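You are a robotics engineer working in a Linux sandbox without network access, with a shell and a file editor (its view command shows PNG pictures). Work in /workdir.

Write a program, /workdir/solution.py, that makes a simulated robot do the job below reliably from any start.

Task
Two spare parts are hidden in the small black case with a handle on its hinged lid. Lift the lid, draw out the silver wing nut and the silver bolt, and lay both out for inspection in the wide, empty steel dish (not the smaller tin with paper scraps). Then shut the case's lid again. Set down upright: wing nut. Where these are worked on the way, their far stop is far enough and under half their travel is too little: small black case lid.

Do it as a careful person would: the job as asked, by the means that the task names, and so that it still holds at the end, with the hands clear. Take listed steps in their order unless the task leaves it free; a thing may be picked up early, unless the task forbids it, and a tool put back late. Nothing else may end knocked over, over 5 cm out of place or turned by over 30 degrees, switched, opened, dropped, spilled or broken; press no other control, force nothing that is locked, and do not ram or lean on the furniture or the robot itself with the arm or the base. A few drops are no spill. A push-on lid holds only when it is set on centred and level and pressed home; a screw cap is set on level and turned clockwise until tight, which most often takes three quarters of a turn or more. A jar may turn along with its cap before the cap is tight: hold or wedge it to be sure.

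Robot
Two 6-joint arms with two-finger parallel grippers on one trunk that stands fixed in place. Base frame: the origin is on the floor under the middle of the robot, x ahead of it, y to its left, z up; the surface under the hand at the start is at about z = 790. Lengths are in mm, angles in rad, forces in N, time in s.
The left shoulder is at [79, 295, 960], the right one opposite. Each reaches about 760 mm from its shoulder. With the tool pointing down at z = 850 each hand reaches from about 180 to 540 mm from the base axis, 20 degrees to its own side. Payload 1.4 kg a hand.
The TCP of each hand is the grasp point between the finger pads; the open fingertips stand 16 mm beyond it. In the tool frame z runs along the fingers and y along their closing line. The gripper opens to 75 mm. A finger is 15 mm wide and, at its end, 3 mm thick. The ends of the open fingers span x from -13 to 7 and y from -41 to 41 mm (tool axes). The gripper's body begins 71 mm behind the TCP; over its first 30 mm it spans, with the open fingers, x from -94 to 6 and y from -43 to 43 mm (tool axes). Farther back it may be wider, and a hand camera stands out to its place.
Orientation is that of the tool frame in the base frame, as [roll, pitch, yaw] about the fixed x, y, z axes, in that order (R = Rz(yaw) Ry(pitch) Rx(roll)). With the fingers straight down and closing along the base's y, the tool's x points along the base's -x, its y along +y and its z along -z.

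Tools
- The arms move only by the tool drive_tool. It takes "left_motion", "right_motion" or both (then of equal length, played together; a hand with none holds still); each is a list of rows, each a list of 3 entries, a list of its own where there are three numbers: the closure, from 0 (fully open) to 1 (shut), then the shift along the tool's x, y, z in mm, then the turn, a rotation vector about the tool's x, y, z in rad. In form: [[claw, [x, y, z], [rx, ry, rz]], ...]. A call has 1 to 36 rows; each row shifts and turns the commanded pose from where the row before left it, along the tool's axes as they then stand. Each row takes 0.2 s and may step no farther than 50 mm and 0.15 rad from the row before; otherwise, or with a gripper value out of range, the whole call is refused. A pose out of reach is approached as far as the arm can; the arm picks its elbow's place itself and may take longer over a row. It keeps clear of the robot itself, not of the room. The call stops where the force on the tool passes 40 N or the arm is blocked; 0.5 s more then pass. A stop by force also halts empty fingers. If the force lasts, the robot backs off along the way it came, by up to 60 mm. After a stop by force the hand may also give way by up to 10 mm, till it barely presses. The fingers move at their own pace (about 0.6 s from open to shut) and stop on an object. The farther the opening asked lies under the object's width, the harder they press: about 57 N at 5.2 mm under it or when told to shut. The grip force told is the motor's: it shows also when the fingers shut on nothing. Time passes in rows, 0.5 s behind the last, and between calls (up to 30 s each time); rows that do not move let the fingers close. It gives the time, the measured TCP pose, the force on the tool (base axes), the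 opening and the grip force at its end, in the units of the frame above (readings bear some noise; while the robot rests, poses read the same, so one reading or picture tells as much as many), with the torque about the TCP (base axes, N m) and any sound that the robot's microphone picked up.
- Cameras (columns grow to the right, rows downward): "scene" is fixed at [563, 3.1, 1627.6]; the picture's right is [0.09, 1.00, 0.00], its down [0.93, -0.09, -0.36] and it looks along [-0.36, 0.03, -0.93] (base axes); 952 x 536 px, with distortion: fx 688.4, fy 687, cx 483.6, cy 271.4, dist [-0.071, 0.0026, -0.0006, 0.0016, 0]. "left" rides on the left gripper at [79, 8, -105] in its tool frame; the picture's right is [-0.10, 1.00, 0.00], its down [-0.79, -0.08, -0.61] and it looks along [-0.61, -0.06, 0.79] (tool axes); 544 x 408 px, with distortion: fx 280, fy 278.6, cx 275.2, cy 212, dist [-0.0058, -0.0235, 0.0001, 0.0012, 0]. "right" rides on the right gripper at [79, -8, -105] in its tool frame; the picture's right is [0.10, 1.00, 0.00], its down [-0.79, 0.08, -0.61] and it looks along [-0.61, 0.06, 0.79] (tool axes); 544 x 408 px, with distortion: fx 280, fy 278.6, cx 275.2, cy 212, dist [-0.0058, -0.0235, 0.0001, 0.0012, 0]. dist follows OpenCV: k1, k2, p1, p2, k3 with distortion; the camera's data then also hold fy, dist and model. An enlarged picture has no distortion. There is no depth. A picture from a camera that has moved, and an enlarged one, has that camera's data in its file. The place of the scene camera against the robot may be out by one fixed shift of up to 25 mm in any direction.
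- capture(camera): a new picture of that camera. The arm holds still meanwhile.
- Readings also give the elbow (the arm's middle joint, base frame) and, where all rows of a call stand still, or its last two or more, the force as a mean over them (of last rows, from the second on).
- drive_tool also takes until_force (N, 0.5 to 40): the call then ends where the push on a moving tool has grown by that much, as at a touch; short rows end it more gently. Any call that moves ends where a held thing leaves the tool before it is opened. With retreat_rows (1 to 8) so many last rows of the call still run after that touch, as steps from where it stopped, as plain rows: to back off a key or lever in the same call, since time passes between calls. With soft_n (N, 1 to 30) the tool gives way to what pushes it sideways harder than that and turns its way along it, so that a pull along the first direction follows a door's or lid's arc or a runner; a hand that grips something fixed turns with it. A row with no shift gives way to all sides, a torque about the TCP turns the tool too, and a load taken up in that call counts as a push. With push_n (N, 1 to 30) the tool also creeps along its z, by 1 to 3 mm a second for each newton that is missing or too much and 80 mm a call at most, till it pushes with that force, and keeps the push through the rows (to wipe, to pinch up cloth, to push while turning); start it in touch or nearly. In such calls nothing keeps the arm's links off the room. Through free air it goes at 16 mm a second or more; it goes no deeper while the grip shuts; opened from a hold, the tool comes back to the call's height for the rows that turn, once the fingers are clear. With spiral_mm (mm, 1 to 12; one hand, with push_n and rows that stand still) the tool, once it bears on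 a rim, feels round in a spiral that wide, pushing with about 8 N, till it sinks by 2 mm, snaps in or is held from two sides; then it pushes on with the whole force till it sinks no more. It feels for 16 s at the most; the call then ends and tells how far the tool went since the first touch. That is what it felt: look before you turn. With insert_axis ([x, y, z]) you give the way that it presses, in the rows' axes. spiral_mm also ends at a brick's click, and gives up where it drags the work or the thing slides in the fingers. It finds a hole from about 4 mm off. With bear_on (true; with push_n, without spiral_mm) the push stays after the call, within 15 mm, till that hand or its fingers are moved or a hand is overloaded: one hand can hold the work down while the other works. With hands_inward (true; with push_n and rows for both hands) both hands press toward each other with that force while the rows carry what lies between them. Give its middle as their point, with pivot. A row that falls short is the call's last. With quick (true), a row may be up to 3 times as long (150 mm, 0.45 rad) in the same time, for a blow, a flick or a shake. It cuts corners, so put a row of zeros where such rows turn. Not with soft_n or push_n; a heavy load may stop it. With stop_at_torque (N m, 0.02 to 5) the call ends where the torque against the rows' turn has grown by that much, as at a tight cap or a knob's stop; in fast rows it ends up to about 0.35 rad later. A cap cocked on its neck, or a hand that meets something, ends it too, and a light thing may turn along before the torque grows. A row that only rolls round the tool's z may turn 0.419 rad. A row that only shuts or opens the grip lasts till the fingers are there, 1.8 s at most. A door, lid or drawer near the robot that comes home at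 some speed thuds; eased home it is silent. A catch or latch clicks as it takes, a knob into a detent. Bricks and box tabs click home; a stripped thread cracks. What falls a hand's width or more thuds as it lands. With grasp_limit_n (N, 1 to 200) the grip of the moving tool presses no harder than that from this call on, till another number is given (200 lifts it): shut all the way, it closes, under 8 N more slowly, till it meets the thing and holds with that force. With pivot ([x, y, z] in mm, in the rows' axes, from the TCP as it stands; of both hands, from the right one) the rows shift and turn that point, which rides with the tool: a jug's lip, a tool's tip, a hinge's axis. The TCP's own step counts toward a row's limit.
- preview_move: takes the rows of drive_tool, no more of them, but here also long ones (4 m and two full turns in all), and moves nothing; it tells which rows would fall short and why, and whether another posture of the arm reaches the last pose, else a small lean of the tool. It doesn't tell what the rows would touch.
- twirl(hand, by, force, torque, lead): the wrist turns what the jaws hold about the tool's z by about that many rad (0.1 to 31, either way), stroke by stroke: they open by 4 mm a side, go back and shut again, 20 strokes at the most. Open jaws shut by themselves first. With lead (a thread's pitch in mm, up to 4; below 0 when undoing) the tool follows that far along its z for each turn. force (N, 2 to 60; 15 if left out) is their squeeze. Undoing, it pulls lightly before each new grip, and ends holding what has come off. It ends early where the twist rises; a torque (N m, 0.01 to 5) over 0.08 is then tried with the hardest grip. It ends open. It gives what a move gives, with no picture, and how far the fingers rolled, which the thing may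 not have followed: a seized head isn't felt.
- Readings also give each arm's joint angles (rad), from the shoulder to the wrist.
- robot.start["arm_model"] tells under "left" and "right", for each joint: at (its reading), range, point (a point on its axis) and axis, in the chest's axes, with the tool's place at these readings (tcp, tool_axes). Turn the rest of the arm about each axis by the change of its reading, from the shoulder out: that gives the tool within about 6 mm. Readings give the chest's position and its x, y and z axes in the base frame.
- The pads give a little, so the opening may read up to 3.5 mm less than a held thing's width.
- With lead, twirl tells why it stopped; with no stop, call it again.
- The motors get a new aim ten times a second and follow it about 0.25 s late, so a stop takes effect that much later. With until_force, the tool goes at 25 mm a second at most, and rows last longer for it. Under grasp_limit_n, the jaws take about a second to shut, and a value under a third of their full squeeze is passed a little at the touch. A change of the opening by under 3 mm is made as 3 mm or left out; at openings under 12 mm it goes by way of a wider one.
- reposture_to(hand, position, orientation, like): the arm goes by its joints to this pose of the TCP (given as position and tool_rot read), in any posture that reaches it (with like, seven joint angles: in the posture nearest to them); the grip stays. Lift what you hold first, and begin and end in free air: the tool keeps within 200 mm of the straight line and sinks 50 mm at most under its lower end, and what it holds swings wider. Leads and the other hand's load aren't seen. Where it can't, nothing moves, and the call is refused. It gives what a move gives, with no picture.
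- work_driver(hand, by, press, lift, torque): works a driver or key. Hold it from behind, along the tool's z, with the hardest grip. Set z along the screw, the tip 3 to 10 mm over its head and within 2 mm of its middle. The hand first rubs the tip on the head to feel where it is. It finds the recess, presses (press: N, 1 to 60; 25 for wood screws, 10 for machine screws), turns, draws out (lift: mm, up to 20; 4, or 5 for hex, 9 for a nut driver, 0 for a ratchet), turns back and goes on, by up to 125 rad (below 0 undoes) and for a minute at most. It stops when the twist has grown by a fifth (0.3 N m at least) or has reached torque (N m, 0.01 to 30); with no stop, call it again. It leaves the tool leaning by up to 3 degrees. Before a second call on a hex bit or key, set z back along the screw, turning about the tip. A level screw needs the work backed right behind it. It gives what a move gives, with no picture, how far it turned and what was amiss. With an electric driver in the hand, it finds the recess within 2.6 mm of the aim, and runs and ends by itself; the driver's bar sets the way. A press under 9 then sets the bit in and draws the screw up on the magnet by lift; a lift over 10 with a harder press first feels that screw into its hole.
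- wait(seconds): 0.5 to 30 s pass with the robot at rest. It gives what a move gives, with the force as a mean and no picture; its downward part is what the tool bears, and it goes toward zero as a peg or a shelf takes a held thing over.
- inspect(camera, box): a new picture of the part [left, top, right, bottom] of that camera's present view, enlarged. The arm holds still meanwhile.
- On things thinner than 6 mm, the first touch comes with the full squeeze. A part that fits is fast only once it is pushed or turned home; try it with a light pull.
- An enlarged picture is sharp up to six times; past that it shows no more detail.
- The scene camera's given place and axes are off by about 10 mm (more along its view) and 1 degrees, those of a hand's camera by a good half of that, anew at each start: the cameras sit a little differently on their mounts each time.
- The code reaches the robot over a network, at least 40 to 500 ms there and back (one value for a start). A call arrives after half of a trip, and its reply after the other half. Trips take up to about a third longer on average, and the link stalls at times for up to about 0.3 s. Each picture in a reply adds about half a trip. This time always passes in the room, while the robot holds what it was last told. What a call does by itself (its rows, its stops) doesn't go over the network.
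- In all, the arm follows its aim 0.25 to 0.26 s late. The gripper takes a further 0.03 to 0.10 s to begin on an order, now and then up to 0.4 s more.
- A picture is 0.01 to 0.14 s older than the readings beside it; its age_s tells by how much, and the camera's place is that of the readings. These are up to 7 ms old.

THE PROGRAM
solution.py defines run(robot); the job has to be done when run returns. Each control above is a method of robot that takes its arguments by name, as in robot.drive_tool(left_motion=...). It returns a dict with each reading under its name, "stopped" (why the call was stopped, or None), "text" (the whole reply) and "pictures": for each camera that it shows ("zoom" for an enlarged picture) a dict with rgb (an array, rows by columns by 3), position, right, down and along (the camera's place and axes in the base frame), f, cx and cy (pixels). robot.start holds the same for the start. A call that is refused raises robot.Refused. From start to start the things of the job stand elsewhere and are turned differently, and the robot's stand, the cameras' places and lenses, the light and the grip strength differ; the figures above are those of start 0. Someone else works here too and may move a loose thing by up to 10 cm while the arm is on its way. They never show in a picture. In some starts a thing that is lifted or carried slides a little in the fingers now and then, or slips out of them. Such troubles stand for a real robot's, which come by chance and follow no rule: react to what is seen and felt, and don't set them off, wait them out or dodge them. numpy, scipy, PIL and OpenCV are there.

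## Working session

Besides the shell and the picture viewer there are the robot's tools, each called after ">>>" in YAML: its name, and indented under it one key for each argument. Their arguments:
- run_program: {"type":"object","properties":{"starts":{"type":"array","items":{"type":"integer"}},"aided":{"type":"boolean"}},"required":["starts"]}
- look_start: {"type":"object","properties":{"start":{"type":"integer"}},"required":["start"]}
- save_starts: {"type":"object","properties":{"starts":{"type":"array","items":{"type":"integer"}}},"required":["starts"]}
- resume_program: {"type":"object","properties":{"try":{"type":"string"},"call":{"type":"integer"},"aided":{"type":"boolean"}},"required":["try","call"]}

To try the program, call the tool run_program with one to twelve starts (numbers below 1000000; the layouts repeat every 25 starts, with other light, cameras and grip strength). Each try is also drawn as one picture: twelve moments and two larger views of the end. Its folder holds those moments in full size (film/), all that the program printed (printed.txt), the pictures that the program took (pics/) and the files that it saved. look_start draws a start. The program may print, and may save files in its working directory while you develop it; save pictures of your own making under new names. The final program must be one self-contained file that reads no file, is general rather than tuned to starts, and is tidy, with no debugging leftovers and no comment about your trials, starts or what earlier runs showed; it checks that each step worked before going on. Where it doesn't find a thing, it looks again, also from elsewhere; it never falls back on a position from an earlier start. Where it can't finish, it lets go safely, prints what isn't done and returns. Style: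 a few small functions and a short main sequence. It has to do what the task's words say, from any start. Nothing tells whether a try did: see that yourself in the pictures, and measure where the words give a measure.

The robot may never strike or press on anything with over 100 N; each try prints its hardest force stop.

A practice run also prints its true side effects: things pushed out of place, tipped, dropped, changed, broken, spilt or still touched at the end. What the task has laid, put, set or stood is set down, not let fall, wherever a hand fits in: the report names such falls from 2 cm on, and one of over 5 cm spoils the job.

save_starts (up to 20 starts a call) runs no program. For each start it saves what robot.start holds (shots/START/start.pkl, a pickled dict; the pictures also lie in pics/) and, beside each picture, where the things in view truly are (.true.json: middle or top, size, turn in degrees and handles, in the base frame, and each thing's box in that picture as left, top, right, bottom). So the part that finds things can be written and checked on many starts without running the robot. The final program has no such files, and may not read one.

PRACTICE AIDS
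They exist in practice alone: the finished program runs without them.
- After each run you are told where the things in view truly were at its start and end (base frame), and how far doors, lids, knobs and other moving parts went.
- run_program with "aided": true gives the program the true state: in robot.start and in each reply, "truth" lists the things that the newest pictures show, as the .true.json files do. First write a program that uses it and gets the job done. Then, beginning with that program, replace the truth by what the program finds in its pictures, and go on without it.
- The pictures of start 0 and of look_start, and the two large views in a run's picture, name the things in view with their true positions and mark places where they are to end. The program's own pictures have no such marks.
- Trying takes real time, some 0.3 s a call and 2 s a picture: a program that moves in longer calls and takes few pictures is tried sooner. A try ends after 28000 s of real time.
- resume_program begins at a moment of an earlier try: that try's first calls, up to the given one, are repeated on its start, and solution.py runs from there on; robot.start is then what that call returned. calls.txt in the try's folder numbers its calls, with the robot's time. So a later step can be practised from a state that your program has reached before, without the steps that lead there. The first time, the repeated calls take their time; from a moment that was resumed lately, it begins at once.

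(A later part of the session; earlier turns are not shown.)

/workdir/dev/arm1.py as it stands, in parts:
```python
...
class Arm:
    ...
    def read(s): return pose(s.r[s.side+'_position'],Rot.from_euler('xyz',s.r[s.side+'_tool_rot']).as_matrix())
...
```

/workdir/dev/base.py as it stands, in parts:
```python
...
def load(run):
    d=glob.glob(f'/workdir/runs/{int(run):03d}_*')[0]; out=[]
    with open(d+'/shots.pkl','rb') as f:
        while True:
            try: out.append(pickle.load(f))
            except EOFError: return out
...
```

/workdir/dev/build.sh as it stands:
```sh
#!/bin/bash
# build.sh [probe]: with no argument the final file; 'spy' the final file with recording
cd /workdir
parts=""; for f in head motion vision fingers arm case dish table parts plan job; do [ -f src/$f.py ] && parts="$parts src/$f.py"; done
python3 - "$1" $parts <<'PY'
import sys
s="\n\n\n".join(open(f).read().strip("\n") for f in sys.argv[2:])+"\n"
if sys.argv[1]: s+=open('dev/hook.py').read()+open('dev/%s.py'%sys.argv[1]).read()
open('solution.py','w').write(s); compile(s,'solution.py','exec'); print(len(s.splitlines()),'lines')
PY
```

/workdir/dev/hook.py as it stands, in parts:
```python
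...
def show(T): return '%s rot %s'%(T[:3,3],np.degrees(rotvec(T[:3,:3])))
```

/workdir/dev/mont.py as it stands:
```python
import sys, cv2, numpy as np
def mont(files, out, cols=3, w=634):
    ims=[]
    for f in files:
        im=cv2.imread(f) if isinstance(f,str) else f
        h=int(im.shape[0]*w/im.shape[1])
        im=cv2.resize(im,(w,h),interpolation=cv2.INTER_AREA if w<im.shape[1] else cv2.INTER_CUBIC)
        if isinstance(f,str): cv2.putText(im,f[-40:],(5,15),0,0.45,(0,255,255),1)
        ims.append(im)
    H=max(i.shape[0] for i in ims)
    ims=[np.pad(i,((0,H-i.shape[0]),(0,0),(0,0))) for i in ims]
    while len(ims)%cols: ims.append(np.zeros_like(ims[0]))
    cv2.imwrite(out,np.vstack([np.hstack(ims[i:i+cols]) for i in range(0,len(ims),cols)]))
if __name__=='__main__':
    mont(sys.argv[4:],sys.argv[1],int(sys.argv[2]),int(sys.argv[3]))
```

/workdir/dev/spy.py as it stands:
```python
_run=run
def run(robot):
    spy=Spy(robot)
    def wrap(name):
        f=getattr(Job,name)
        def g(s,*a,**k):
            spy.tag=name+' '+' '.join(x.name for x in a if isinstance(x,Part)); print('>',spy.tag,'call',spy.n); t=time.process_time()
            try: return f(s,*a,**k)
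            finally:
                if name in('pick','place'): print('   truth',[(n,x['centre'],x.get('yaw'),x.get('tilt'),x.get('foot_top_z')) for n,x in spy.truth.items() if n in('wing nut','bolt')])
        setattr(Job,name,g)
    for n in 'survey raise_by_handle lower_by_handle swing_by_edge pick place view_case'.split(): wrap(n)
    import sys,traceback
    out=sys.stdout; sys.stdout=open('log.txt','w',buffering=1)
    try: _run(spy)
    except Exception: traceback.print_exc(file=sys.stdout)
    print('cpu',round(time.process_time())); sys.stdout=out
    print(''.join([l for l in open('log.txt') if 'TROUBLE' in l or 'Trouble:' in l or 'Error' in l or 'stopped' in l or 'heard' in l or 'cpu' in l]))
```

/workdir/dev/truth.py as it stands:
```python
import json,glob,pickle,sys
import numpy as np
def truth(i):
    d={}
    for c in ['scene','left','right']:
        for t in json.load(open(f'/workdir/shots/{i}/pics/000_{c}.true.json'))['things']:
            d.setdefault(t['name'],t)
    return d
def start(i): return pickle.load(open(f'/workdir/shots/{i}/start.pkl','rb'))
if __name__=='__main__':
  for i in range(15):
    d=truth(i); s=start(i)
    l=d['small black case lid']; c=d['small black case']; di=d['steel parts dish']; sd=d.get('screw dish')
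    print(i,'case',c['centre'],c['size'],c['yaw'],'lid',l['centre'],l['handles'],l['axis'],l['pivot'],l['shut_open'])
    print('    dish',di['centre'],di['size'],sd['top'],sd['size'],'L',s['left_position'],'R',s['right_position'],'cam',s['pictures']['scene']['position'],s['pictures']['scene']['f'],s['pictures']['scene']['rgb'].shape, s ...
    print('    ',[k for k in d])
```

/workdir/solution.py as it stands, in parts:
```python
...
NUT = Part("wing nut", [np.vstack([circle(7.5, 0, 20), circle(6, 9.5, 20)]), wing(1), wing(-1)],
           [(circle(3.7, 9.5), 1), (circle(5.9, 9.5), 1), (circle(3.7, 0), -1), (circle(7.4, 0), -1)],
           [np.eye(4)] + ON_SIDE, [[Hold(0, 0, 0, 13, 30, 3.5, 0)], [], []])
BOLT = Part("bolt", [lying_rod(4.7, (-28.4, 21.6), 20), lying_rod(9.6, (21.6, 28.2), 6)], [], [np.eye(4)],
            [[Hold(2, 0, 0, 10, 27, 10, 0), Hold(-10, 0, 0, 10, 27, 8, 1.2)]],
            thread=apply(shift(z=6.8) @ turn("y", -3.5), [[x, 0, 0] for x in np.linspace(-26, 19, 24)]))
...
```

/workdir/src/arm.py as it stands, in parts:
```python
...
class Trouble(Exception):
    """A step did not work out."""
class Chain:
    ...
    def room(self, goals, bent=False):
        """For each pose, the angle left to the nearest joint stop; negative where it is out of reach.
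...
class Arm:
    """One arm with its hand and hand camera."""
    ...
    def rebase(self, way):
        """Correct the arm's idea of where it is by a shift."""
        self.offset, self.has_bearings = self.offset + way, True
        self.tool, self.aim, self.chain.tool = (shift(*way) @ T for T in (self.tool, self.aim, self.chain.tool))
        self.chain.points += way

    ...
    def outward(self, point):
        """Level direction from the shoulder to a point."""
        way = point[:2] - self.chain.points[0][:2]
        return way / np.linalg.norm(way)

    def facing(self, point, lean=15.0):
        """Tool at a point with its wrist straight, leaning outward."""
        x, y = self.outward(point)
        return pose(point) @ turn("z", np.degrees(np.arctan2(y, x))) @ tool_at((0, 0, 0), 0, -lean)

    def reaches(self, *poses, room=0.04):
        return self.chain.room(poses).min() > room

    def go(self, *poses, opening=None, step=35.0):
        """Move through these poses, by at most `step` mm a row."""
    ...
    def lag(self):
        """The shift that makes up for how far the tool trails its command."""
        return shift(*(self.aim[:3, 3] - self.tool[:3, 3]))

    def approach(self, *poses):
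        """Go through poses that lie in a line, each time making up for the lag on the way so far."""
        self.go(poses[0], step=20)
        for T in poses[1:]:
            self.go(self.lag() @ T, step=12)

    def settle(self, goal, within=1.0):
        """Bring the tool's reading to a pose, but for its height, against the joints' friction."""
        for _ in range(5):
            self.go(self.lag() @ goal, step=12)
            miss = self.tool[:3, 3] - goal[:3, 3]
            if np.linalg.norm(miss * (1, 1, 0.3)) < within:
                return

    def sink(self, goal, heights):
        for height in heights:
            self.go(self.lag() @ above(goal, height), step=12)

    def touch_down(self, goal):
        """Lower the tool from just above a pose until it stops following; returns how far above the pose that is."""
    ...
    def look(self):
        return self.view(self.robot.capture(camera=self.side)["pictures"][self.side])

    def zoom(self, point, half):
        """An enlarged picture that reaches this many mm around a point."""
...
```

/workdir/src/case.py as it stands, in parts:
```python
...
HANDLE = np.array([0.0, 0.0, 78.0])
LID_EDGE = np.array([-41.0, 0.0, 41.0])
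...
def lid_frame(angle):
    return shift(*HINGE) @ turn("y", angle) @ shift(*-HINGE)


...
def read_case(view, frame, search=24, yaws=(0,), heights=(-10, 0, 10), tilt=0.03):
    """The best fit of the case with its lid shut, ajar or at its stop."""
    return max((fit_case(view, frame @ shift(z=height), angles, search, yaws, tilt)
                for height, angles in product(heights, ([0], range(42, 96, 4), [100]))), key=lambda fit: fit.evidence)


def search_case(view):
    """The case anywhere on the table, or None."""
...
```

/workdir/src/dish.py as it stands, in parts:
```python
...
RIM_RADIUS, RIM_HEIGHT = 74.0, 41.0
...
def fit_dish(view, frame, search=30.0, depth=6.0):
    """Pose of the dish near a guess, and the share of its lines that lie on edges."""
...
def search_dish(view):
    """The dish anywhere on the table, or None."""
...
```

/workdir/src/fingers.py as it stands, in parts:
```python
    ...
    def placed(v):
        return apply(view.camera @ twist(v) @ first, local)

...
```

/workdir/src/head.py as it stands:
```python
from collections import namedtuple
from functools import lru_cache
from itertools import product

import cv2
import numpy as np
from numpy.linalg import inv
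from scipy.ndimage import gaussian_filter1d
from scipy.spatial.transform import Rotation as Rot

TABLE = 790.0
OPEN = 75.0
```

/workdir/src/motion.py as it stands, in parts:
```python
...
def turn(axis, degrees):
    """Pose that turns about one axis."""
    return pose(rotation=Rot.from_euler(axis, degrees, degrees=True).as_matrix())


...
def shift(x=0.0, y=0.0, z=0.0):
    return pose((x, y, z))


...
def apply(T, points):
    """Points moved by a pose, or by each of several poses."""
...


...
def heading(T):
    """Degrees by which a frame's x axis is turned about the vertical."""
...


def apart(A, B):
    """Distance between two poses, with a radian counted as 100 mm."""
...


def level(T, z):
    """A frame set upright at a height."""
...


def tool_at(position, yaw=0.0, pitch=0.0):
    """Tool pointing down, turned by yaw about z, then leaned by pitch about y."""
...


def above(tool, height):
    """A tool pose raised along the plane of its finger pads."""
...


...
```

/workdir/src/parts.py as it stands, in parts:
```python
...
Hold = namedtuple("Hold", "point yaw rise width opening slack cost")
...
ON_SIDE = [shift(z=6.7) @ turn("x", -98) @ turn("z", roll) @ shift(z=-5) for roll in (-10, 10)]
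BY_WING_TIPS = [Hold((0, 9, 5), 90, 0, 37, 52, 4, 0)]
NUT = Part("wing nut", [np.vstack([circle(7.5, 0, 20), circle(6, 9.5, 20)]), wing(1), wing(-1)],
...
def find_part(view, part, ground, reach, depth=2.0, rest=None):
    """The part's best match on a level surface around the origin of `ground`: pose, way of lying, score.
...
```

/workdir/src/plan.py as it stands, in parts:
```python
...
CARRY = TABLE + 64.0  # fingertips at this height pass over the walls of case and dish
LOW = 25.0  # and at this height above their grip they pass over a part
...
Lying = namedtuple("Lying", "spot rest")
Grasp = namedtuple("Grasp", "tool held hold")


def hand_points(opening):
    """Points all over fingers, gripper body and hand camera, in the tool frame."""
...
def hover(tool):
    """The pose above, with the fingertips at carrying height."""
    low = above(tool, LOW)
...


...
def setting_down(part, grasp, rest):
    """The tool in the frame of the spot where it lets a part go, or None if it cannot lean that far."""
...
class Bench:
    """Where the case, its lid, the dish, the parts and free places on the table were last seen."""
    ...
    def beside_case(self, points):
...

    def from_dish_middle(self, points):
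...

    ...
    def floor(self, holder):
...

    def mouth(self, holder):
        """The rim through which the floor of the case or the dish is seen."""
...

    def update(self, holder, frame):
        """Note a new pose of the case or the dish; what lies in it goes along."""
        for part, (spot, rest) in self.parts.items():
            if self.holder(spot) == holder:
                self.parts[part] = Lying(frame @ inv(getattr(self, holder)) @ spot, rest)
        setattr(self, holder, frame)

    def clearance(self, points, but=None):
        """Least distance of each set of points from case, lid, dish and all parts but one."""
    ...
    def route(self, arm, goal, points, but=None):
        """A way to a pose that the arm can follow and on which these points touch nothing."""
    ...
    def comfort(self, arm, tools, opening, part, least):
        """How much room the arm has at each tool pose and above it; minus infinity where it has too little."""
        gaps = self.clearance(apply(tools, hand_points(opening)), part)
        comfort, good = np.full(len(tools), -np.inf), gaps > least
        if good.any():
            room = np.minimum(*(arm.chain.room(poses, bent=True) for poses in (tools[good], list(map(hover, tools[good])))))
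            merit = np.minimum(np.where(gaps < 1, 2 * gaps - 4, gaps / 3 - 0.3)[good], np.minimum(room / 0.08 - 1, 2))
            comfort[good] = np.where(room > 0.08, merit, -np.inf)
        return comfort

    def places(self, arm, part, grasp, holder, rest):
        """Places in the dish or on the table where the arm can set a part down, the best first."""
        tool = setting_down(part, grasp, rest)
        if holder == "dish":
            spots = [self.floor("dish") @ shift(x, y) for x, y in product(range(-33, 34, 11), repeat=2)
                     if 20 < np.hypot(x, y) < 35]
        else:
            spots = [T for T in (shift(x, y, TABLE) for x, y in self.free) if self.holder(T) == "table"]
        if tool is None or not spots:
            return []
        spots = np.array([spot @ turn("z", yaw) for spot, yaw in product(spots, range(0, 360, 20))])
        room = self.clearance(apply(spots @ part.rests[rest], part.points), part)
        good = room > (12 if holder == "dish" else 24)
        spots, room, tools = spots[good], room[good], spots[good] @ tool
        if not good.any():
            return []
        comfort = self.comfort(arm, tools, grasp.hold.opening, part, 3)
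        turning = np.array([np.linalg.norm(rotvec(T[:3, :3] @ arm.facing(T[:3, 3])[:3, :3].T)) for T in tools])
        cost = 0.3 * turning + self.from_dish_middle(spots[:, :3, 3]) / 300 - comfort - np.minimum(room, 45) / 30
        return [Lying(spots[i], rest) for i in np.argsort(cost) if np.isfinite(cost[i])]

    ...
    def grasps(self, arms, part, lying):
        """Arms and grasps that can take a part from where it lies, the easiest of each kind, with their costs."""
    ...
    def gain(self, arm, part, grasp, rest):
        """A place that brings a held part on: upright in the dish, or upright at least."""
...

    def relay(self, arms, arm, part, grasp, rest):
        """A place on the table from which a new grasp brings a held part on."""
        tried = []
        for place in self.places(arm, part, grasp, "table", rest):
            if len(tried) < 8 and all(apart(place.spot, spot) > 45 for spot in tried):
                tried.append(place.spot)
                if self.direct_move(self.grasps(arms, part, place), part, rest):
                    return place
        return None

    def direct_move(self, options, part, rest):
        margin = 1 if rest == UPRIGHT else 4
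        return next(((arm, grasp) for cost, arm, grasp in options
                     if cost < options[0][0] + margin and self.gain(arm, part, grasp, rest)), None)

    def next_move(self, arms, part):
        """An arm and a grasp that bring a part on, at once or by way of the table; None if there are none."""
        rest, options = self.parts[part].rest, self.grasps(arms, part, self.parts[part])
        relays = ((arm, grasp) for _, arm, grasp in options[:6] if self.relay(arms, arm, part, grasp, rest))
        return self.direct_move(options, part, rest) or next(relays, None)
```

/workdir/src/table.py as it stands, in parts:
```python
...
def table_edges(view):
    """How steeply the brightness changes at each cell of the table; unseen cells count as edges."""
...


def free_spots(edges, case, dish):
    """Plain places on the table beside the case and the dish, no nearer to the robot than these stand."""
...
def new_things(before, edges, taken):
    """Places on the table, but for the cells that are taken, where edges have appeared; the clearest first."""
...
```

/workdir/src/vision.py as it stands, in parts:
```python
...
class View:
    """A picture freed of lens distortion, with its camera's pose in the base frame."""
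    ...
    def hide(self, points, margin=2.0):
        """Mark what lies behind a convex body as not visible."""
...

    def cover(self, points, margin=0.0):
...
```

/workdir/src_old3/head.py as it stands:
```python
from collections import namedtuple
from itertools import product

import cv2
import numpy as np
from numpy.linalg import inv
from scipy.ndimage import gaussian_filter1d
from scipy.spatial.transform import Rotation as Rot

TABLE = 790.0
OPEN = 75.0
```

```bash
cd /workdir && cat > src/job.py <<'E'
# ---------------------------------------------------------------- the job

PARK = {"left": tool_at((200, 450, 990)), "right": tool_at((200, -450, 990))}
PARTS = NUT, BOLT
Load = namedtuple("Load", "arm part grasp rest")


class Lookout:
    """Moves the hands about and keeps the bench up to date with what the cameras show."""

    def __init__(self, robot):
        self.robot, self.bench = robot, Bench()
        self.arms = [Arm(robot, side) for side in PARK]
        self.left, self.load, self.first_edges, self.troubles = self.arms[0], None, None, 0

    def move(self, arm, goal, opening=None):
        points, part = hand_points(max(arm.asked, opening or 0)), None
        if self.load and self.load.arm is arm:
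            part = self.load.part
            points = np.vstack([points, apply(self.load.grasp.held, part.points)])
        known = self.bench.case is not None and self.bench.dish is not None
        arm.go(*(self.bench.route(arm, goal, points, part) if known else [goal]), opening=opening)

    def park(self, but=None):
        for arm in self.arms:
            if arm is not but and np.linalg.norm((arm.aim - PARK[arm.side])[:3, 3]) > 50:
                self.move(arm, PARK[arm.side])

    def travel(self, arm, goal, opening=None):
        """Move one hand to a pose by a free way, with the other one parked."""
        self.park(but=arm)
        self.move(arm, goal, opening)

    def scene(self):
        return View(self.robot.capture(camera="scene")["pictures"]["scene"])

    def wide_views(self):
        """Pictures of the whole bench, from ever new places."""
        if not self.load:
            self.park()
            yield self.scene()
        for arm, share in product([self.load.arm] if self.load else self.arms, (0.1, 0.9, 0.5)):
            self.travel(arm, arm.facing(np.array([330, share * arm.chain.points[0][1], TABLE + 190])))
            yield self.scene()
            yield arm.look()

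    def survey(self):
        """Find the case and the dish afresh."""
        missing = {"dish"} if self.load else {"case", "dish"}
        for view in self.wide_views():
            case, dish = search_case(view), search_dish(view)
            if case:
                self.bench.update("case", level(case.frame, TABLE))
                self.bench.lid = case.lid
                missing.discard("case")
            if dish is not None:
                self.bench.update("dish", level(dish, TABLE))
                missing.discard("dish")
            if not missing:
                break
        else:
            raise Trouble(f"the {missing.pop()} is not to be seen")
        if not self.load:
            self.park()
            edges = table_edges(view if view.tool is None else self.scene())
            self.first_edges = edges if self.first_edges is None else self.first_edges
            self.bench.free = free_spots(edges, self.bench.case, self.bench.dish)
            for arm in self.arms:
                arm.has_bearings = False

    def adopt(self, arm, holder, frame):
        """Note where a hand sees the case or the dish; its height, and at first its place, set the arm right."""
        way = (getattr(self.bench, holder) - frame)[:3, 3]
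        if arm.has_bearings or np.linalg.norm(way[:2]) > 45:
            way[:2] = 0
        arm.rebase(way)
        self.bench.update(holder, shift(*way) @ frame)

    def see_case(self, arm, **search):
        fit = read_case(arm.look(), self.bench.case, **search)
        print('  case', arm.side, round(fit.share, 2), round(fit.lid), (fit.frame - self.bench.case)[:3, 3])
        if fit.share < 0.7:
            raise Trouble("the case is not where it was")
        self.adopt(arm, "case", fit.frame)
        self.bench.lid = fit.lid

    def see_dish(self, arm):
        frame, share = fit_dish(arm.look(), self.bench.dish, 48, 8 if arm.has_bearings else 20)
        print('  dish', arm.side, round(share, 2), (frame - self.bench.dish)[:3, 3])
        if share < 0.72:
            raise Trouble("the dish is not where it was")
        self.adopt(arm, "dish", frame)

    def view_case(self):
        self.travel(self.left, self.bench.case @ tool_at((0, -5, 155), -90, -20), OPEN)
        heights = (-8, 0, 8) if self.left.has_bearings else (-20, -10, 0, 10, 20)
        self.see_case(self.left, search=48, yaws=(-8, 0, 8), heights=heights, tilt=0.04)

    def look_down_on(self, point, arms=None):
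        """Bring a hand camera over a point, from another side after each trouble; returns the arm."""
        arms = sorted(arms or self.arms, key=lambda arm: np.linalg.norm(point - arm.chain.points[0]))
        for back, arm, swing in product((0, 50, 110), arms, ((0, 35, -35)[self.troubles % 3], 0)):
            place = np.r_[point[:2] - back * arm.outward(point), TABLE + 135]
            goal = arm.facing(place, 5 + back / 4) @ turn("z", swing)
            if arm.reaches(goal, room=0.08) and self.bench.clearance(apply(goal, hand_points(OPEN))) > 12:
                self.travel(arm, goal, OPEN)
                return arm
        raise Trouble(f"no hand gets over {point.round()}")

    def view_dish(self, arms=None):
        arm = self.look_down_on(self.bench.dish[:3, 3], arms)
        self.see_dish(arm)
        return arm

    def take_bearings(self, arm):
        if arm is self.left and not arm.has_bearings:
            self.view_case()
        elif not arm.has_bearings:
            self.view_dish([arm])

    def spot_part(self, arm, part, ground, reach, depth=2.0, rest=None):
        """Look closely for a part around the origin of a surface's frame; notes where it lies."""
        view, holder = arm.zoom(ground[:3, 3] + (0, 0, 8), 0.7 * reach + 26), self.bench.holder(ground)
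        if holder != "table":
            view.clear = view.clear * view.cover(self.bench.mouth(holder))
        for other, lying in self.bench.parts.items():
            for body in other.bodies if other is not part else []:
                view.hide(apply(lying.spot @ other.rests[lying.rest], body))
        spot, found, score = find_part(view, part, ground, reach, depth, rest)
        print('  part', part.name, holder, reach, rest, round(score, 2), spot[:3, 3], round(heading(spot)), found)
        if score < (0.45 if rest is None else 0.36):
            return False
        self.bench.parts[part] = Lying(spot, found)
        return True

    def see_again(self, arm, part, reach, depth=2.0):
        spot, rest = self.bench.parts.pop(part)
        if not self.spot_part(arm, part, spot, reach, depth, rest):
            raise Trouble(f"the {part.name} is not where it was")
        return self.bench.parts[part].spot

    def search_in_case(self, part):
        ys = (-30, 30) if part is NUT else (30, -30)
        return any(self.spot_part(self.left, part, self.bench.floor("case") @ shift(y=y), 32) for y in ys)

    def search_in_dish(self, arm, part):
        return self.spot_part(arm, part, self.bench.floor("dish"), 54)

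    def search_on_table(self, part):
        self.park()
        cells = np.dstack([GRID, np.full(GRID.shape[:2], TABLE)])
        taken = (self.bench.beside_case(cells) < 4) | (self.bench.from_dish_middle(cells) < RIM_RADIUS)
        for place in new_things(self.first_edges, table_edges(self.scene()), taken):
            print('  new thing', place[:3, 3])
            arm = min(self.arms, key=lambda arm: np.linalg.norm(place[:3, 3] - arm.chain.points[0]))
            self.take_bearings(arm)
            if self.spot_part(self.look_down_on(place[:3, 3], [arm]), part, place, 30, 3.0):
                return True
        return False


class Job(Lookout):
    """The steps of the job."""

    def __init__(self, robot):
        super().__init__(robot)
        self.last_holder, self.set_down = dict.fromkeys(PARTS, "case"), set()

    # -- the lid

    def on_lid(self, point, angle, pitch, back=0.0):
        return self.bench.case @ tool_at(apply(lid_frame(angle), point), -90, pitch) @ shift(z=-back)

    def at_handle(self, angle, back=3.0):
        return self.on_lid(HANDLE, angle, -45 + 0.45 * angle, back)

    def over_handle(self, angle):
        """Where the fingers leave the handle of the raised lid without brushing the lid."""
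        return self.at_handle(angle, 68) @ shift(y=8) @ turn("x", -12)

    def raise_by_handle(self):
        """Lead the handle up between half shut fingers: a pinch would drag the light case along."""
        arm = self.left
        self.travel(arm, self.at_handle(0, 50), 34)
        self.see_case(arm, heights=(-7, 0, 7), tilt=0.02)
        if self.bench.lid > 10:
            return
        arm.approach(self.at_handle(0, 18), self.at_handle(0))
        arm.go(opening=16)
        arm.go(*[self.at_handle(a) for a in range(5, 85, 5)])
        arm.go(opening=22)
        arm.go(self.at_handle(80, 15), self.over_handle(80), step=12)
        self.bench.lid = 74

    def lower_by_handle(self):
        arm, angle = self.left, self.bench.lid
        self.travel(arm, self.over_handle(angle), 26)
        arm.go(self.at_handle(angle, 20), self.at_handle(angle), step=12)
        arm.go(opening=16)
        arm.go(*[self.at_handle(a) for a in np.r_[np.arange(angle, 22, -5), 19, 17, np.arange(15, -2, -0.35)]])
        arm.go(opening=34)
        arm.go(self.at_handle(0, 50), step=15)
        self.bench.lid = 0

    def swing_by_edge(self, goal):
        """Straddle the raised lid's free edge and lead it to an angle."""
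        arm = self.left
        self.travel(arm, self.on_lid(LID_EDGE, self.bench.lid, -20, 42), 46)
        self.see_case(arm, heights=(0,), tilt=0.02)
        angle = self.bench.lid
        if angle < 40:
            return
        lead = shift(y=14 if goal > angle else -16)
        arm.go(self.on_lid(LID_EDGE, angle, -20), step=15)
        arm.go(self.on_lid(LID_EDGE, goal, -20) @ lead, step=8)
        arm.go(self.on_lid(LID_EDGE, goal, -20), self.on_lid(LID_EDGE, goal, -20, 42), step=12)
        self.bench.lid = goal

    def open_lid(self):
        for _ in range(4):
            self.view_case()
            if self.bench.lid > 95:
                return
            if self.bench.lid < 20:
                self.raise_by_handle()
            self.swing_by_edge(100)
        raise Trouble("the lid does not stay open")

    def shut_lid(self):
        for _ in range(5):
            self.view_case()
            if self.bench.lid < 5:
                return
            if self.bench.lid > 84:
                self.swing_by_edge(75)
            else:
                self.lower_by_handle()
        raise Trouble("the lid does not shut")

    # -- the parts

    def locate(self, part):
        """Look for a part in the case, in the dish and on the table, first where it was last."""
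        self.set_down.discard(part)
        for holder in sorted(("table", "dish", "case"), key=lambda holder: holder != self.last_holder[part]):
            if holder == "case":
                self.open_lid()
                found = self.search_in_case(part)
                for other in PARTS:
                    if other is not part and other not in self.bench.parts and self.last_holder[other] == "case":
                        self.search_in_case(other)
            else:
                found = self.search_in_dish(self.view_dish(), part) if holder == "dish" else self.search_on_table(part)
            if found:
                return
        raise Trouble(f"the {part.name} is not to be seen")

    def see_holder(self, arm, holder):
        if holder == "case":
            self.see_case(arm, tilt=0.02)
        if holder == "dish":
            self.see_dish(arm)

    def straddle(self, arm, part, grasp):
        """From just above a part, lower the open fingers to both sides of it until they are seen well placed."""
        correction = np.eye(4)
        for _ in range(4):
            spot = self.see_again(arm, part, 8)
            goal = spot @ grasp.tool @ correction
            arm.settle(above(goal, LOW))
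            if grasp.hold.rise:
                arm.sink(goal, (17, 10, 4, 0))
                height = 0
            else:
                height = arm.touch_down(goal)
            print('  touch', round(height, 1), 'reading', (inv(goal) @ arm.tool)[:3, 3])
            if self.spot_part(arm, part, spot @ shift(z=min(height, 7)), 8, 2.0, self.bench.parts[part].rest):
                miss = (inv(self.bench.parts[part].spot @ grasp.tool) @ arm.tool)[:3, 3]
                print('  miss', miss)
                if abs(miss[0]) < grasp.hold.slack and miss[2] > -4:
                    return
                correction = correction @ shift(*-0.7 * miss * (1, 1, bool(grasp.hold.rise)))
            elif height < 7:
                return
            arm.go(above(arm.aim, LOW + 16), step=12)
        raise Trouble(f"the fingers do not get round the {part.name}")

    def pick(self, arm, part, grasp):
        self.take_bearings(arm)
        spot, rest = self.bench.parts[part]
        self.last_holder[part] = self.bench.holder(spot)
        self.travel(arm, hover(spot @ grasp.tool), grasp.hold.opening)
        self.see_holder(arm, self.last_holder[part])
        goal = self.see_again(arm, part, 24, 3.0) @ grasp.tool
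        if self.bench.clearance(apply(goal, hand_points(grasp.hold.opening)), part) < -4:
            raise Trouble(f"the {part.name} has been moved")
        arm.approach(hover(goal), above(goal, LOW + 12), above(goal, LOW))
        self.straddle(arm, part, grasp)
        arm.go(opening=0)
        print('  grip', arm.opening)
        del self.bench.parts[part]
        if not max(0.4, grasp.hold.width - 5) < arm.opening < grasp.hold.width + 4:
            arm.go(opening=grasp.hold.opening)
            raise Trouble(f"the fingers did not shut on the {part.name}")
        self.load = Load(arm, part, grasp, rest)
        arm.go(above(arm.aim, LOW + 10), hover(arm.aim), step=12)
        print('  lifted', arm.opening)

    def carry(self):
        """Bring the held part over the place where it is to be set down, and note that place."""
        arm, part, grasp, rest = self.load
        for _ in range(3):
            self.bench.parts.pop(part, None)
            place = (self.bench.gain(arm, part, grasp, rest) or self.bench.relay(self.arms, arm, part, grasp, rest)
                     or next(iter(self.bench.places(arm, part, grasp, "table", rest)), None))
            if not place:
                raise Trouble(f"there is no place for the {part.name}")
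            self.travel(arm, hover(place.spot @ setting_down(part, grasp, place.rest)))
            self.bench.parts[part] = place
            self.see_holder(arm, self.bench.holder(place.spot))
            if apart(self.bench.parts[part].spot, place.spot) < 25:
                break
            for other in PARTS:
                if other is not part and self.laid_out(other):
                    self.search_in_dish(arm, other)

    def place(self):
        arm, part, grasp, _ = self.load
        self.carry()
        spot, rest = self.bench.parts.pop(part)
        goal = spot @ setting_down(part, grasp, rest)
        arm.approach(above(goal, LOW + 12), above(goal, LOW))
        height = arm.touch_down(goal)
        print('  touched', round(height, 1), (inv(goal) @ arm.tool)[:3, 3], arm.opening)
        if height > 20 or arm.opening < 0.4:
            raise Trouble(f"the {part.name} did not come down on its place")
        self.release()
        self.last_holder[part] = self.bench.holder(spot)
        if not self.spot_part(arm, part, spot, 18, 3.0):
            raise Trouble(f"the {part.name} is not where it was set down")
        self.set_down.add(part)

    def release(self):
        """Ease the push on the part that has been set down, open the fingers and raise them."""
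        arm, _, grasp, _ = self.load
        arm.go(above(arm.aim, 6))
        arm.go(opening=max(grasp.hold.opening, 27))
        self.load = None
        arm.go(above(arm.aim, LOW), hover(arm.aim), step=12)

    def laid_out(self, part):
        lying = self.bench.parts.get(part)
        return bool(lying) and lying.rest == UPRIGHT and self.bench.holder(lying.spot) == "dish"

    def lay_out(self, part):
        """Bring a part into the dish; one that has fallen in is taken up and set down properly."""
        for _ in range(7):
            if self.load:
                self.place()
            if part not in self.bench.parts:
                self.locate(part)
            if self.laid_out(part) and part in self.set_down:
                return
            if self.bench.holder(self.bench.parts[part].spot) == "case" and self.bench.lid < 95:
                self.open_lid()
            move = self.bench.next_move(self.arms, part)
            if not move and self.laid_out(part):
                return
            if not move:
                del self.bench.parts[part]
                raise Trouble(f"no hand can take the {part.name} where it lies")
            print('grasp', part.name, move[0].side, move[1].hold.point, np.degrees(Rot.from_matrix(move[1].tool[:3, :3]).as_euler('xyz')))
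            self.pick(move[0], part, move[1])
        raise Trouble(f"the {part.name} does not get into the dish")

    def review(self):
        """Look once more at what lies in the dish."""
        arm = self.view_dish()
        for part in filter(self.laid_out, PARTS):
            if not self.spot_part(arm, part, self.bench.parts.pop(part).spot, 14):
                self.search_in_dish(arm, part)

    # -- when something goes wrong

    def recover(self):
        """Draw the hands clear, note a lost part and look at the bench afresh."""
        if self.load and self.load.arm.opening < 0.4:
            self.last_holder[self.load.part] = self.bench.holder(self.load.arm.tool)
            self.bench.parts.pop(self.load.part, None)
            self.load = None
        for arm in self.arms:
            if arm.aim[2, 3] < CARRY:
                arm.go(hover(arm.aim), step=12)
            elif arm.aim[2, 3] < TABLE + 135 and not self.load:
                arm.go(arm.aim @ shift(z=-50), opening=max(arm.asked, 26), step=15)
        self.survey()

    def let_go(self):
        """Lower a part that is still held until it rests on whatever is under it, and leave it there."""
        arm = self.load.arm
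        free = arm.lag()[2, 3]
        while arm.lag()[2, 3] > free - 10 and arm.aim[2, 3] > TABLE - 30:
            arm.go(above(arm.aim, -8))
        self.release()

    def persist(self, step, *arguments, tries=6):
        """Do a step, recovering and trying again after each trouble; tells whether it got done."""
        for attempt in range(tries):
            try:
                if attempt:
                    self.recover()
                step(*arguments)
                return True
            except (Trouble, self.robot.Refused) as trouble:
                print(f"Trouble: {trouble}.")
                self.troubles += 1
        if self.load and step != self.let_go:
            self.persist(self.let_go, tries=2)
        return False

    def undone(self):
        missing = [f"the {part.name} is not laid out in the dish" for part in PARTS if not self.laid_out(part)]
        return missing + ["the lid is not shut"] * bool(self.bench.lid > 5)


def run(robot):
    job = Job(robot)
    if job.persist(job.survey, tries=2):
        for _ in range(3):
            for part in (NUT, BOLT, NUT):
                job.persist(job.lay_out, part)
            job.persist(job.shut_lid)
            job.persist(job.review)
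            if not job.undone():
                break
    job.persist(job.park)
    print("Not done: " + "; ".join(job.undone()) + "." if job.undone() else "Done.")
E
python3 - <<'E'
s=open('/workdir/src/plan.py').read()
s=s.replace('''        for part, (spot, rest) in self.parts.items():
            if self.holder(spot) == holder:''','''        for part, (spot, rest) in self.parts.items():
            if self.holder(spot) == holder:''')
s=s.replace("comfort = self.comfort(arm, tools, grasp.hold.opening, part, 3)","comfort = self.comfort(arm, tools, max(grasp.hold.opening, 27), part, 3)")
open('/workdir/src/plan.py','w').write(s)
s=open('/workdir/dev/spy.py').read()
s=s.replace("f=getattr(Job,name)","f=getattr(Job,name)").replace("'survey raise_by_handle lower_by_handle swing_by_edge pick place view_case'","'survey raise_by_handle lower_by_handle swing_by_edge pick place view_case view_dish locate review'")
s=s.replace("or 'cpu' in l]","or 'cpu' in l or 'one' in l[:8]]").replace("if 'TROUBLE' in l or 'Trouble:' in l or 'Error' in l or 'stopped' in l or","if 'Trouble:' in l or 'Error' in l or")
open('/workdir/dev/spy.py','w').write(s)
E
cat > dev/fake.py <<'E'
from base import *
class FakeRobot:
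    def __init__(s,i): s.start=start(i)
def setup(i,case=None,dish=None):
    job=Job(FakeRobot(i)); T=truth(i)
    c=T['small black case']['centre'] if case is None else case; d=T['steel parts dish']['centre'] if dish is None else dish
    b=job.bench; b.case=shift(c[0],c[1],TABLE); b.dish=shift(d[0],d[1],TABLE); b.lid=100
    b.parts={NUT:Lying(b.floor('case')@shift(y=-35)@turn('z',90),0),BOLT:Lying(b.floor('case')@shift(y=30)@turn('z',90),0)}
    cells=np.dstack([GRID,np.full(GRID.shape[:2],TABLE)])
    b.free=free_spots(((b.beside_case(cells)<14)|(b.from_dish_middle(cells)<88))*1.0,b.case,b.dish)
    for a in job.arms: a.aim=PARK[a.side]
    return job
def ang(T): return np.degrees(Rot.from_matrix(T[:3,:3]).as_euler('xyz')).round()
def chain(job,part,verbose=True):
    b=job.bench; out=[]
    for k in range(5):
        if job.laid_out(part): return out
        r=b.next_move(job.arms,part)
        if not r: return out+[None]
        arm,g=r; rest=b.parts[part].rest; src=b.parts[part].spot
        gap=b.clearance(apply(src@g.tool,hand_points(g.hold.opening)),part)
        p=b.gain(arm,part,g,rest) or b.relay(job.arms,arm,part,g,rest); t=setting_down(part,g,p.rest)
        out.append('%s %s %s gap%.0f -> %s r%d %s %d lean%d'%(arm.side,g.hold.point,ang(g.tool),gap,b.holder(p.spot),p.rest,p.spot[:2,3].round(),heading(p.spot),np.degrees(np.arctan2(-t[2,0],-t[2,2]))))
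        b.parts[part]=p
    return out+[None]
E
cat > dev/plans.py <<'E'
from fake import *
for i in map(int,sys.argv[1:]):
    job=setup(i); b=job.bench; t=time.time()
    print(i,b.case[:2,3],b.dish[:2,3],len(b.free))
    for part in (NUT,BOLT): print('   ',' | '.join(map(str,chain(job,part))))
    print('    %.1fs'%(time.time()-t))
E
cd dev; python3 plans.py 0 1 2 4 7 9 14
```

```text
0 [400. 100.] [397. -94.] 16
    left (0, 0, 5) [176.  15.  -1.] gap6 -> dish r0 [375. -72.] 119 lean15
    left (3, 0, 6) [176.   5.  -0.] gap8 -> table r0 [360. 220.] 180 lean4 | left (3, 0, 6) [180.  25.  -0.] gap21 -> dish r0 [419. -83.] 119 lean24
    8.1s
1 [450. 150.] [ 397. -190.] 73
    left (0, 0, 5) [176.  25.  -2.] gap6 -> dish r0 [ 386. -157.] 119 lean24
    left (3, 0, 6) [180.   5. 180.] gap6 -> table r0 [360.   0.] -40 lean4 | right (3, 0, 6) [180.   5. 180.] gap43 -> dish r0 [ 397. -212.] 0 lean4
    8.8s
2 [450. 150.] [ 410. -122.] 33
    left (0, 0, 5) [176.  15.  -1.] gap6 -> dish r0 [ 388. -100.] 119 lean15
    left (3, 0, 6) [176.   5.  -0.] gap8 -> table r0 [380.  20.] 140 lean4 | right (3, 0, 6) [180.   5. 180.] gap31 -> dish r0 [ 410. -144.] 0 lean4
    7.3s
4 [400. 100.] [ 417. -208.] 32
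    right (0, 0, 5) [-176.   15. -179.] gap6 -> dish r0 [ 417. -186.] 19 lean15
    left (3, 0, 6) [176.   5.  -0.] gap8 -> table r0 [380. -40.] -120 lean4 | right (3, 0, 6) [180.   5.  -0.] gap13 -> dish r0 [ 417. -230.] 180 lean4
    6.8s
7 [450. 100.] [ 435. -217.] 42
    left (0, 0, 5) [176.  15.  -1.] gap6 -> table r0 [400. -40.] 140 lean15 | right (0, 0, 5) [180.   5. 180.] gap27 -> dish r0 [ 435. -239.] 0 lean4
    left (3, 0, 6) [176.  -5.   0.] gap8 -> table r0 [400. -40.] -120 lean-4 | right (3, 0, 6) [180.   5.  -0.] gap23 -> dish r0 [ 435. -195.] 180 lean4
    24.7s
9 [400. 100.] [ 361. -253.] 51
    right (0, 0, 5) [-176.   15. -179.] gap6 -> dish r0 [ 361. -275.] 0 lean15
    right (3, 0, 6) [-171.   25. -176.] gap6 -> dish r0 [ 361. -231.] 0 lean24
    3.1s
14 [350. 100.] [321. -88.] 20
    left (0, 0, 5) [176.  15.  -1.] gap6 -> dish r0 [299. -88.] 119 lean15
    left (3, 0, 6) [176.   5.  -0.] gap8 -> dish r0 [321. -66.] 119 lean4
    2.7s
```

```bash
cd /workdir && python3 - <<'E'
s=open('src/plan.py').read()
old=s[s.index('    def direct_move('):]
s=s.replace(old,'''    def direct_move(self, options, part, rest):
        for cost, arm, grasp in options:
            place = cost < options[0][0] + (1.5 if rest == UPRIGHT else 4) and self.gain(arm, part, grasp, rest)
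            if place:
                return Move(arm, part, grasp, rest, place)
        return None

    def next_move(self, arms, part):
        """A move that brings a part on, at once or by way of the table; None if there is none."""
        rest, options = self.parts[part].rest, self.grasps(arms, part, self.parts[part])
        relays = (Move(arm, part, grasp, rest, self.relay(arms, arm, part, grasp, rest)) for _, arm, grasp in options[:6])
        return self.direct_move(options, part, rest) or next((move for move in relays if move.place), None)
''')
s=s.replace('''Grasp = namedtuple("Grasp", "tool held hold")
''','''Grasp = namedtuple("Grasp", "tool held hold")
Move = namedtuple("Move", "arm part grasp rest place")
''')
s=s.replace('''            room = np.minimum(*(arm.chain.room(poses, bent=True) for poses in (tools[good], list(map(hover, tools[good])))))
''','''            room = arm.chain.room(tools[good], bent=True)
            hovers = [hover(T) for T in tools[good][room > 0.08]]
            room[room > 0.08] = np.minimum(room[room > 0.08], arm.chain.room(hovers, bent=True) if hovers else 0)
''')
open('src/plan.py','w').write(s)
s=open('src/job.py').read()
s=s.replace('''Load = namedtuple("Load", "arm part grasp rest")
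''','')
s=s.replace('''    def pick(self, arm, part, grasp):
        self.take_bearings(arm)
        spot, rest = self.bench.parts[part]
''','''    def pick(self, move):
        arm, part, grasp = move[:3]
        self.take_bearings(arm)
        spot = self.bench.parts[part].spot
''').replace("self.load = Load(arm, part, grasp, rest)","self.load = move")
old=s[s.index('    def carry('):s.index('            self.travel(arm, hover(place.spot')]
s=s.replace(old,'''    def carry(self):
        """Bring the held part over the place where it is to be set down, and note that place."""
        arm, part, grasp, rest, planned = self.load
        self.load = self.load._replace(place=None)
        for place in (planned, None, None):
            self.bench.parts.pop(part, None)
            place = (place or self.bench.gain(arm, part, grasp, rest) or self.bench.relay(self.arms, arm, part, grasp, rest)
                     or next(iter(self.bench.places(arm, part, grasp, "table", rest)), None))
            if not place:
                raise Trouble(f"there is no place for the {part.name}")
''')
s=s.replace("arm, part, grasp, _ = self.load","arm, part, grasp = self.load[:3]").replace("arm, _, grasp, _ = self.load","arm, grasp = self.load.arm, self.load.grasp")
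s=s.replace("move[0].side, move[1].hold.point, np.degrees(Rot.from_matrix(move[1].tool[:3, :3]).as_euler('xyz')))","move.arm.side, move.grasp.hold.point, np.degrees(Rot.from_matrix(move.grasp.tool[:3, :3]).as_euler('xyz')), move.place.spot[:2, 3], move.place.rest)").replace("self.pick(move[0], part, move[1])","self.pick(move)")
s=s.replace('''            if self.load and self.load.arm.opening < 0.4:''','XX')
s=s.replace('''        if self.load and self.load.arm.opening < 0.4:
            self.last_holder''','''        self.load = self.load and self.load._replace(place=None)
        if self.load and self.load.arm.opening < 0.4:
            self.last_holder''').replace('''        self.load = self.load._replace(place=None)
        for place in''','''        for place in''')
open('src/job.py','w').write(s)
s=open('dev/fake.py').read()
s=s.replace("arm,g=r; rest","arm,_,g,_,p=r; rest").replace("p=b.gain(arm,part,g,rest) or b.relay(job.arms,arm,part,g,rest); ","")
open('dev/fake.py','w').write(s)
s=open('dev/spy.py').read()
s=s.replace("' '.join(x.name for x in a if isinstance(x,Part))","' '.join(x.name for x in a if isinstance(x,Part))+' '.join(x.part.name for x in a if isinstance(x,Move))")
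open('dev/spy.py','w').write(s)
E
cat > dev/cover.py <<'E'
from fake import *
# cover.py mode n seed
mode=sys.argv[1]; rng=np.random.default_rng(int(sys.argv[3])); jobs={}; ok=0; n=0; T=0
while n<int(sys.argv[2]):
    i=int(rng.integers(15)); job=setup(i); b=job.bench
    part=NUT if mode[0]=='n' else BOLT; rest=int(mode[2]) if len(mode)>2 else 0
    if part is BOLT: b.parts[NUT]=Lying(b.floor('dish')@shift(-20,15)@turn('z',120),0)
    for _ in range(999):
        yaw=rng.uniform(0,360) if mode[1]!='k' else 90+rng.uniform(-15,15)
        if mode[1] in 'ck': spot=b.floor('case')@shift(*rng.uniform(-1,1,2)*(37,67))@turn('z',yaw); h='case'
        if mode[1]=='d': spot=b.floor('dish')@shift(*rng.uniform(-55,55,2))@turn('z',yaw); h='dish'
        if mode[1]=='t': spot=shift(b.case[0,3]+rng.uniform(-110,60),rng.uniform(b.dish[1,3],b.case[1,3]),TABLE)@turn('z',yaw); h='table'
        P=apply(spot@part.rests[rest],part.points); gap=b.clearance(P,part)
        if b.holder(spot)==h and gap>1 and (h!='table' or b.from_dish_middle(spot[:3,3])>78): break
    b.parts[part]=Lying(spot,rest); t=time.time(); 
    if job.laid_out(part): out=[b.next_move(job.arms,part) and 'again']
    else: out=chain(job,part)
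    n+=1; good=out[-1] is not None; ok+=good; T+=time.time()-t
    if not good or len(sys.argv)>4: print(i,(inv(b.floor(h if h!='table' else 'case'))@spot)[:2,3].round(),round(yaw),'gap %.0f'%gap,' | '.join(map(str,out)))
print(mode,ok,'of',n,'%.1fs each'%(T/n))
E
cd dev; export OMP_NUM_THREADS=1 OPENBLAS_NUM_THREADS=1; (python3 cover.py nk 14 0; python3 cover.py nc 14 0) > a.txt 2>&1 & (python3 cover.py bk 14 0; python3 cover.py bc 14 0) > b.txt 2>&1; wait; cat a.txt b.txt
```

```text
nk 14 of 14 3.7s each
nc 14 of 14 1.5s each
bk 14 of 14 2.2s each
bc 14 of 14 2.5s each
```

```bash
cd /workdir/dev; export OMP_NUM_THREADS=1 OPENBLAS_NUM_THREADS=1; (python3 cover.py nt2 5 0 v; python3 cover.py nd2 12 0; python3 cover.py nc3 12 0;  python3 cover.py nt3 12 1) > a.txt 2>&1 & (python3 cover.py nd1 4 0 v; python3 cover.py nd1 12 1; python3 cover.py nc1 12 0; python3 cover.py nt1 12 0; python3 cover.py bd 12 0; python3 cover.py bt 12 0) > b.txt 2>&1; wait; cat a.txt b.txt | cut -c1-330
```

```text
12 [ 45. -89.] 293 gap 6 None
9 [-110.  -50.] 294 gap 50 left (0, 9, 5) [180.   5. -90.] gap11 -> table r2 [340. -20.] -140 lean4 | right (0, 9, 5) [180. -32. -90.] gap24 -> dish r0 [ 383. -253.] -100 lean41
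8 [-80. -37.] 263 gap 25 left (0, 9, 5) [-180.   25.  -90.] gap11 -> table r2 [400. -60.] -140 lean24 | right (0, 9, 5) [180. -32. -90.] gap9 -> dish r0 [ 342. -167.] -80 lean41
0 [ -59. -112.] 195 gap 13 None
6 [   4. -122.] 45 gap 30 left (0, 9, 5) [180.  15.  90.] gap6 -> table r2 [420. -60.] 59 lean15 | right (0, 9, 5) [180. -32. -90.] gap23 -> dish r0 [ 477. -247.] -100 lean41
nt2 3 of 5 7.9s each
8 [-10. -33.] 19 gap 20 None
nd2 11 of 12 9.9s each
1 [  4. -28.] 291 gap 9 None
nc3 11 of 12 4.9s each
7 [ -19. -212.] 271 gap 18 None
11 [ -62. -167.] 270 gap 72 None
10 [-85. -47.] 271 gap 31 None
nt3 9 of 12 8.5s each
12 [45. 12.] 293 gap 8 right (-2, 0, 24) [180.   5.  -0.] gap7 -> dish r0 [355. -53.] 140 lean-31
9 [ 5. 48.] 263 gap 9 right (-2, 0, 24) [180.  15.  -0.] gap8 -> dish r0 [ 339. -231.] 140 lean-32
4 [-36.  40.] 263 gap 2 right (-2, 0, 24) [166.  15.  -4.] gap4 -> dish r0 [ 406. -241.] -100 lean-32
12 [-22.  -9.] 195 gap 18 right (-2, 0, 24) [180.   5.  -0.] gap30 -> dish r0 [355. -53.] 140 lean-31
nd1 4 of 4 0.5s each
nd1 12 of 12 0.6s each
nc1 12 of 12 0.9s each
nt1 12 of 12 0.7s each
bd 12 of 12 1.1s each
bt 12 of 12 1.2s each
```

```bash
cd /workdir && python3 - <<'E'
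s=open('src/parts.py').read()
s=s.replace("BY_WING_TIPS = [Hold((0, 9, 5), 90, 0, 37, 52, 4, 0)]","SIDE_HOLDS = [Hold((0, 9, 5), 90, 0, 37, 52, 4, 0), Hold((0, 1.5, 5), 0, 0, 13, 30, 3.5, 1)]").replace("BY_WING_TIPS","SIDE_HOLDS")
open('src/parts.py','w').write(s)
s=open('src/plan.py').read()
old=s[s.index('    def relay('):s.index('    def direct_move(')]
s=s.replace(old,'''    def relay(self, arms, arm, part, grasp, rest):
        """A place on the table from which a new grasp brings a held part on."""
        tried = []
        for place in self.places(arm, part, grasp, "table", rest):
            if len(tried) < 10 and all(apart(place.spot, spot) > 75 for spot in tried):
                tried.append(place.spot)
                if self.direct_move(self.grasps(arms, part, place), part, rest):
                    return place
        return None

    def any_place(self, arm, part, grasp, rest):
        return next(iter(self.places(arm, part, grasp, "table", rest)), None)

''')
old=s[s.index('    def next_move('):]
s=s.replace(old,'''    def next_move(self, arms, part):
        """A move that brings a part on, at once or by way of the table; None if there is none."""
        rest, options = self.parts[part].rest, self.grasps(arms, part, self.parts[part])
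        kinds = {}
        for _, arm, grasp in options:
            kinds.setdefault((arm, grasp.hold, grasp.held[:3, 1].round().astype(int).tobytes()), (arm, grasp))
        relays = (Move(arm, part, grasp, rest, find(arm, part, grasp, rest))
                  for find in (partial(self.relay, arms), self.any_place) for arm, grasp in kinds.values())
        return self.direct_move(options, part, rest) or next((move for move in relays if move.place), None)
''')
open('src/plan.py','w').write(s)
s=open('src/job.py').read()
s=s.replace('''or next(iter(self.bench.places(arm, part, grasp, "table", rest)), None))''','''or self.bench.any_place(arm, part, grasp, rest))''')
open('src/job.py','w').write(s)
s=open('src/head.py').read()
open('src/head.py','w').write(s.replace("import lru_cache","import lru_cache, partial"))
E
cd dev; export OMP_NUM_THREADS=1 OPENBLAS_NUM_THREADS=1; (python3 cover.py nt2 16 0; python3 cover.py nd2 12 0;) > a.txt 2>&1 & ( python3 cover.py nc3 12 0;  python3 cover.py nt3 12 1; python3 plans.py 0 7 ) > b.txt 2>&1; wait; cat a.txt b.txt | cut -c1-330
```

```text
nt2 16 of 16 10.7s each
nd2 12 of 12 17.0s each
nc3 12 of 12 8.7s each
nt3 12 of 12 13.6s each
0 [400. 100.] [397. -94.] 16
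    left (0, 0, 5) [176.  15.  -1.] gap6 -> dish r0 [375. -72.] 119 lean15
    right (3, 0, 6) [-171.   25. -176.] gap6 -> dish r0 [ 397. -116.] 19 lean24
    2.5s
7 [450. 100.] [ 435. -217.] 42
    right (0, 0, 5) [-171.   25. -176.] gap7 -> dish r0 [ 435. -239.] 0 lean24
    left (3, 0, 6) [176.   5.  -0.] gap8 -> table r0 [400. -20.] 180 lean4 | right (3, 0, 6) [180.   5.  -0.] gap19 -> dish r0 [ 435. -195.] 180 lean4
    16.5s
```

```bash
cd /workdir && dev/build.sh spy
```

```text
1476 lines
```

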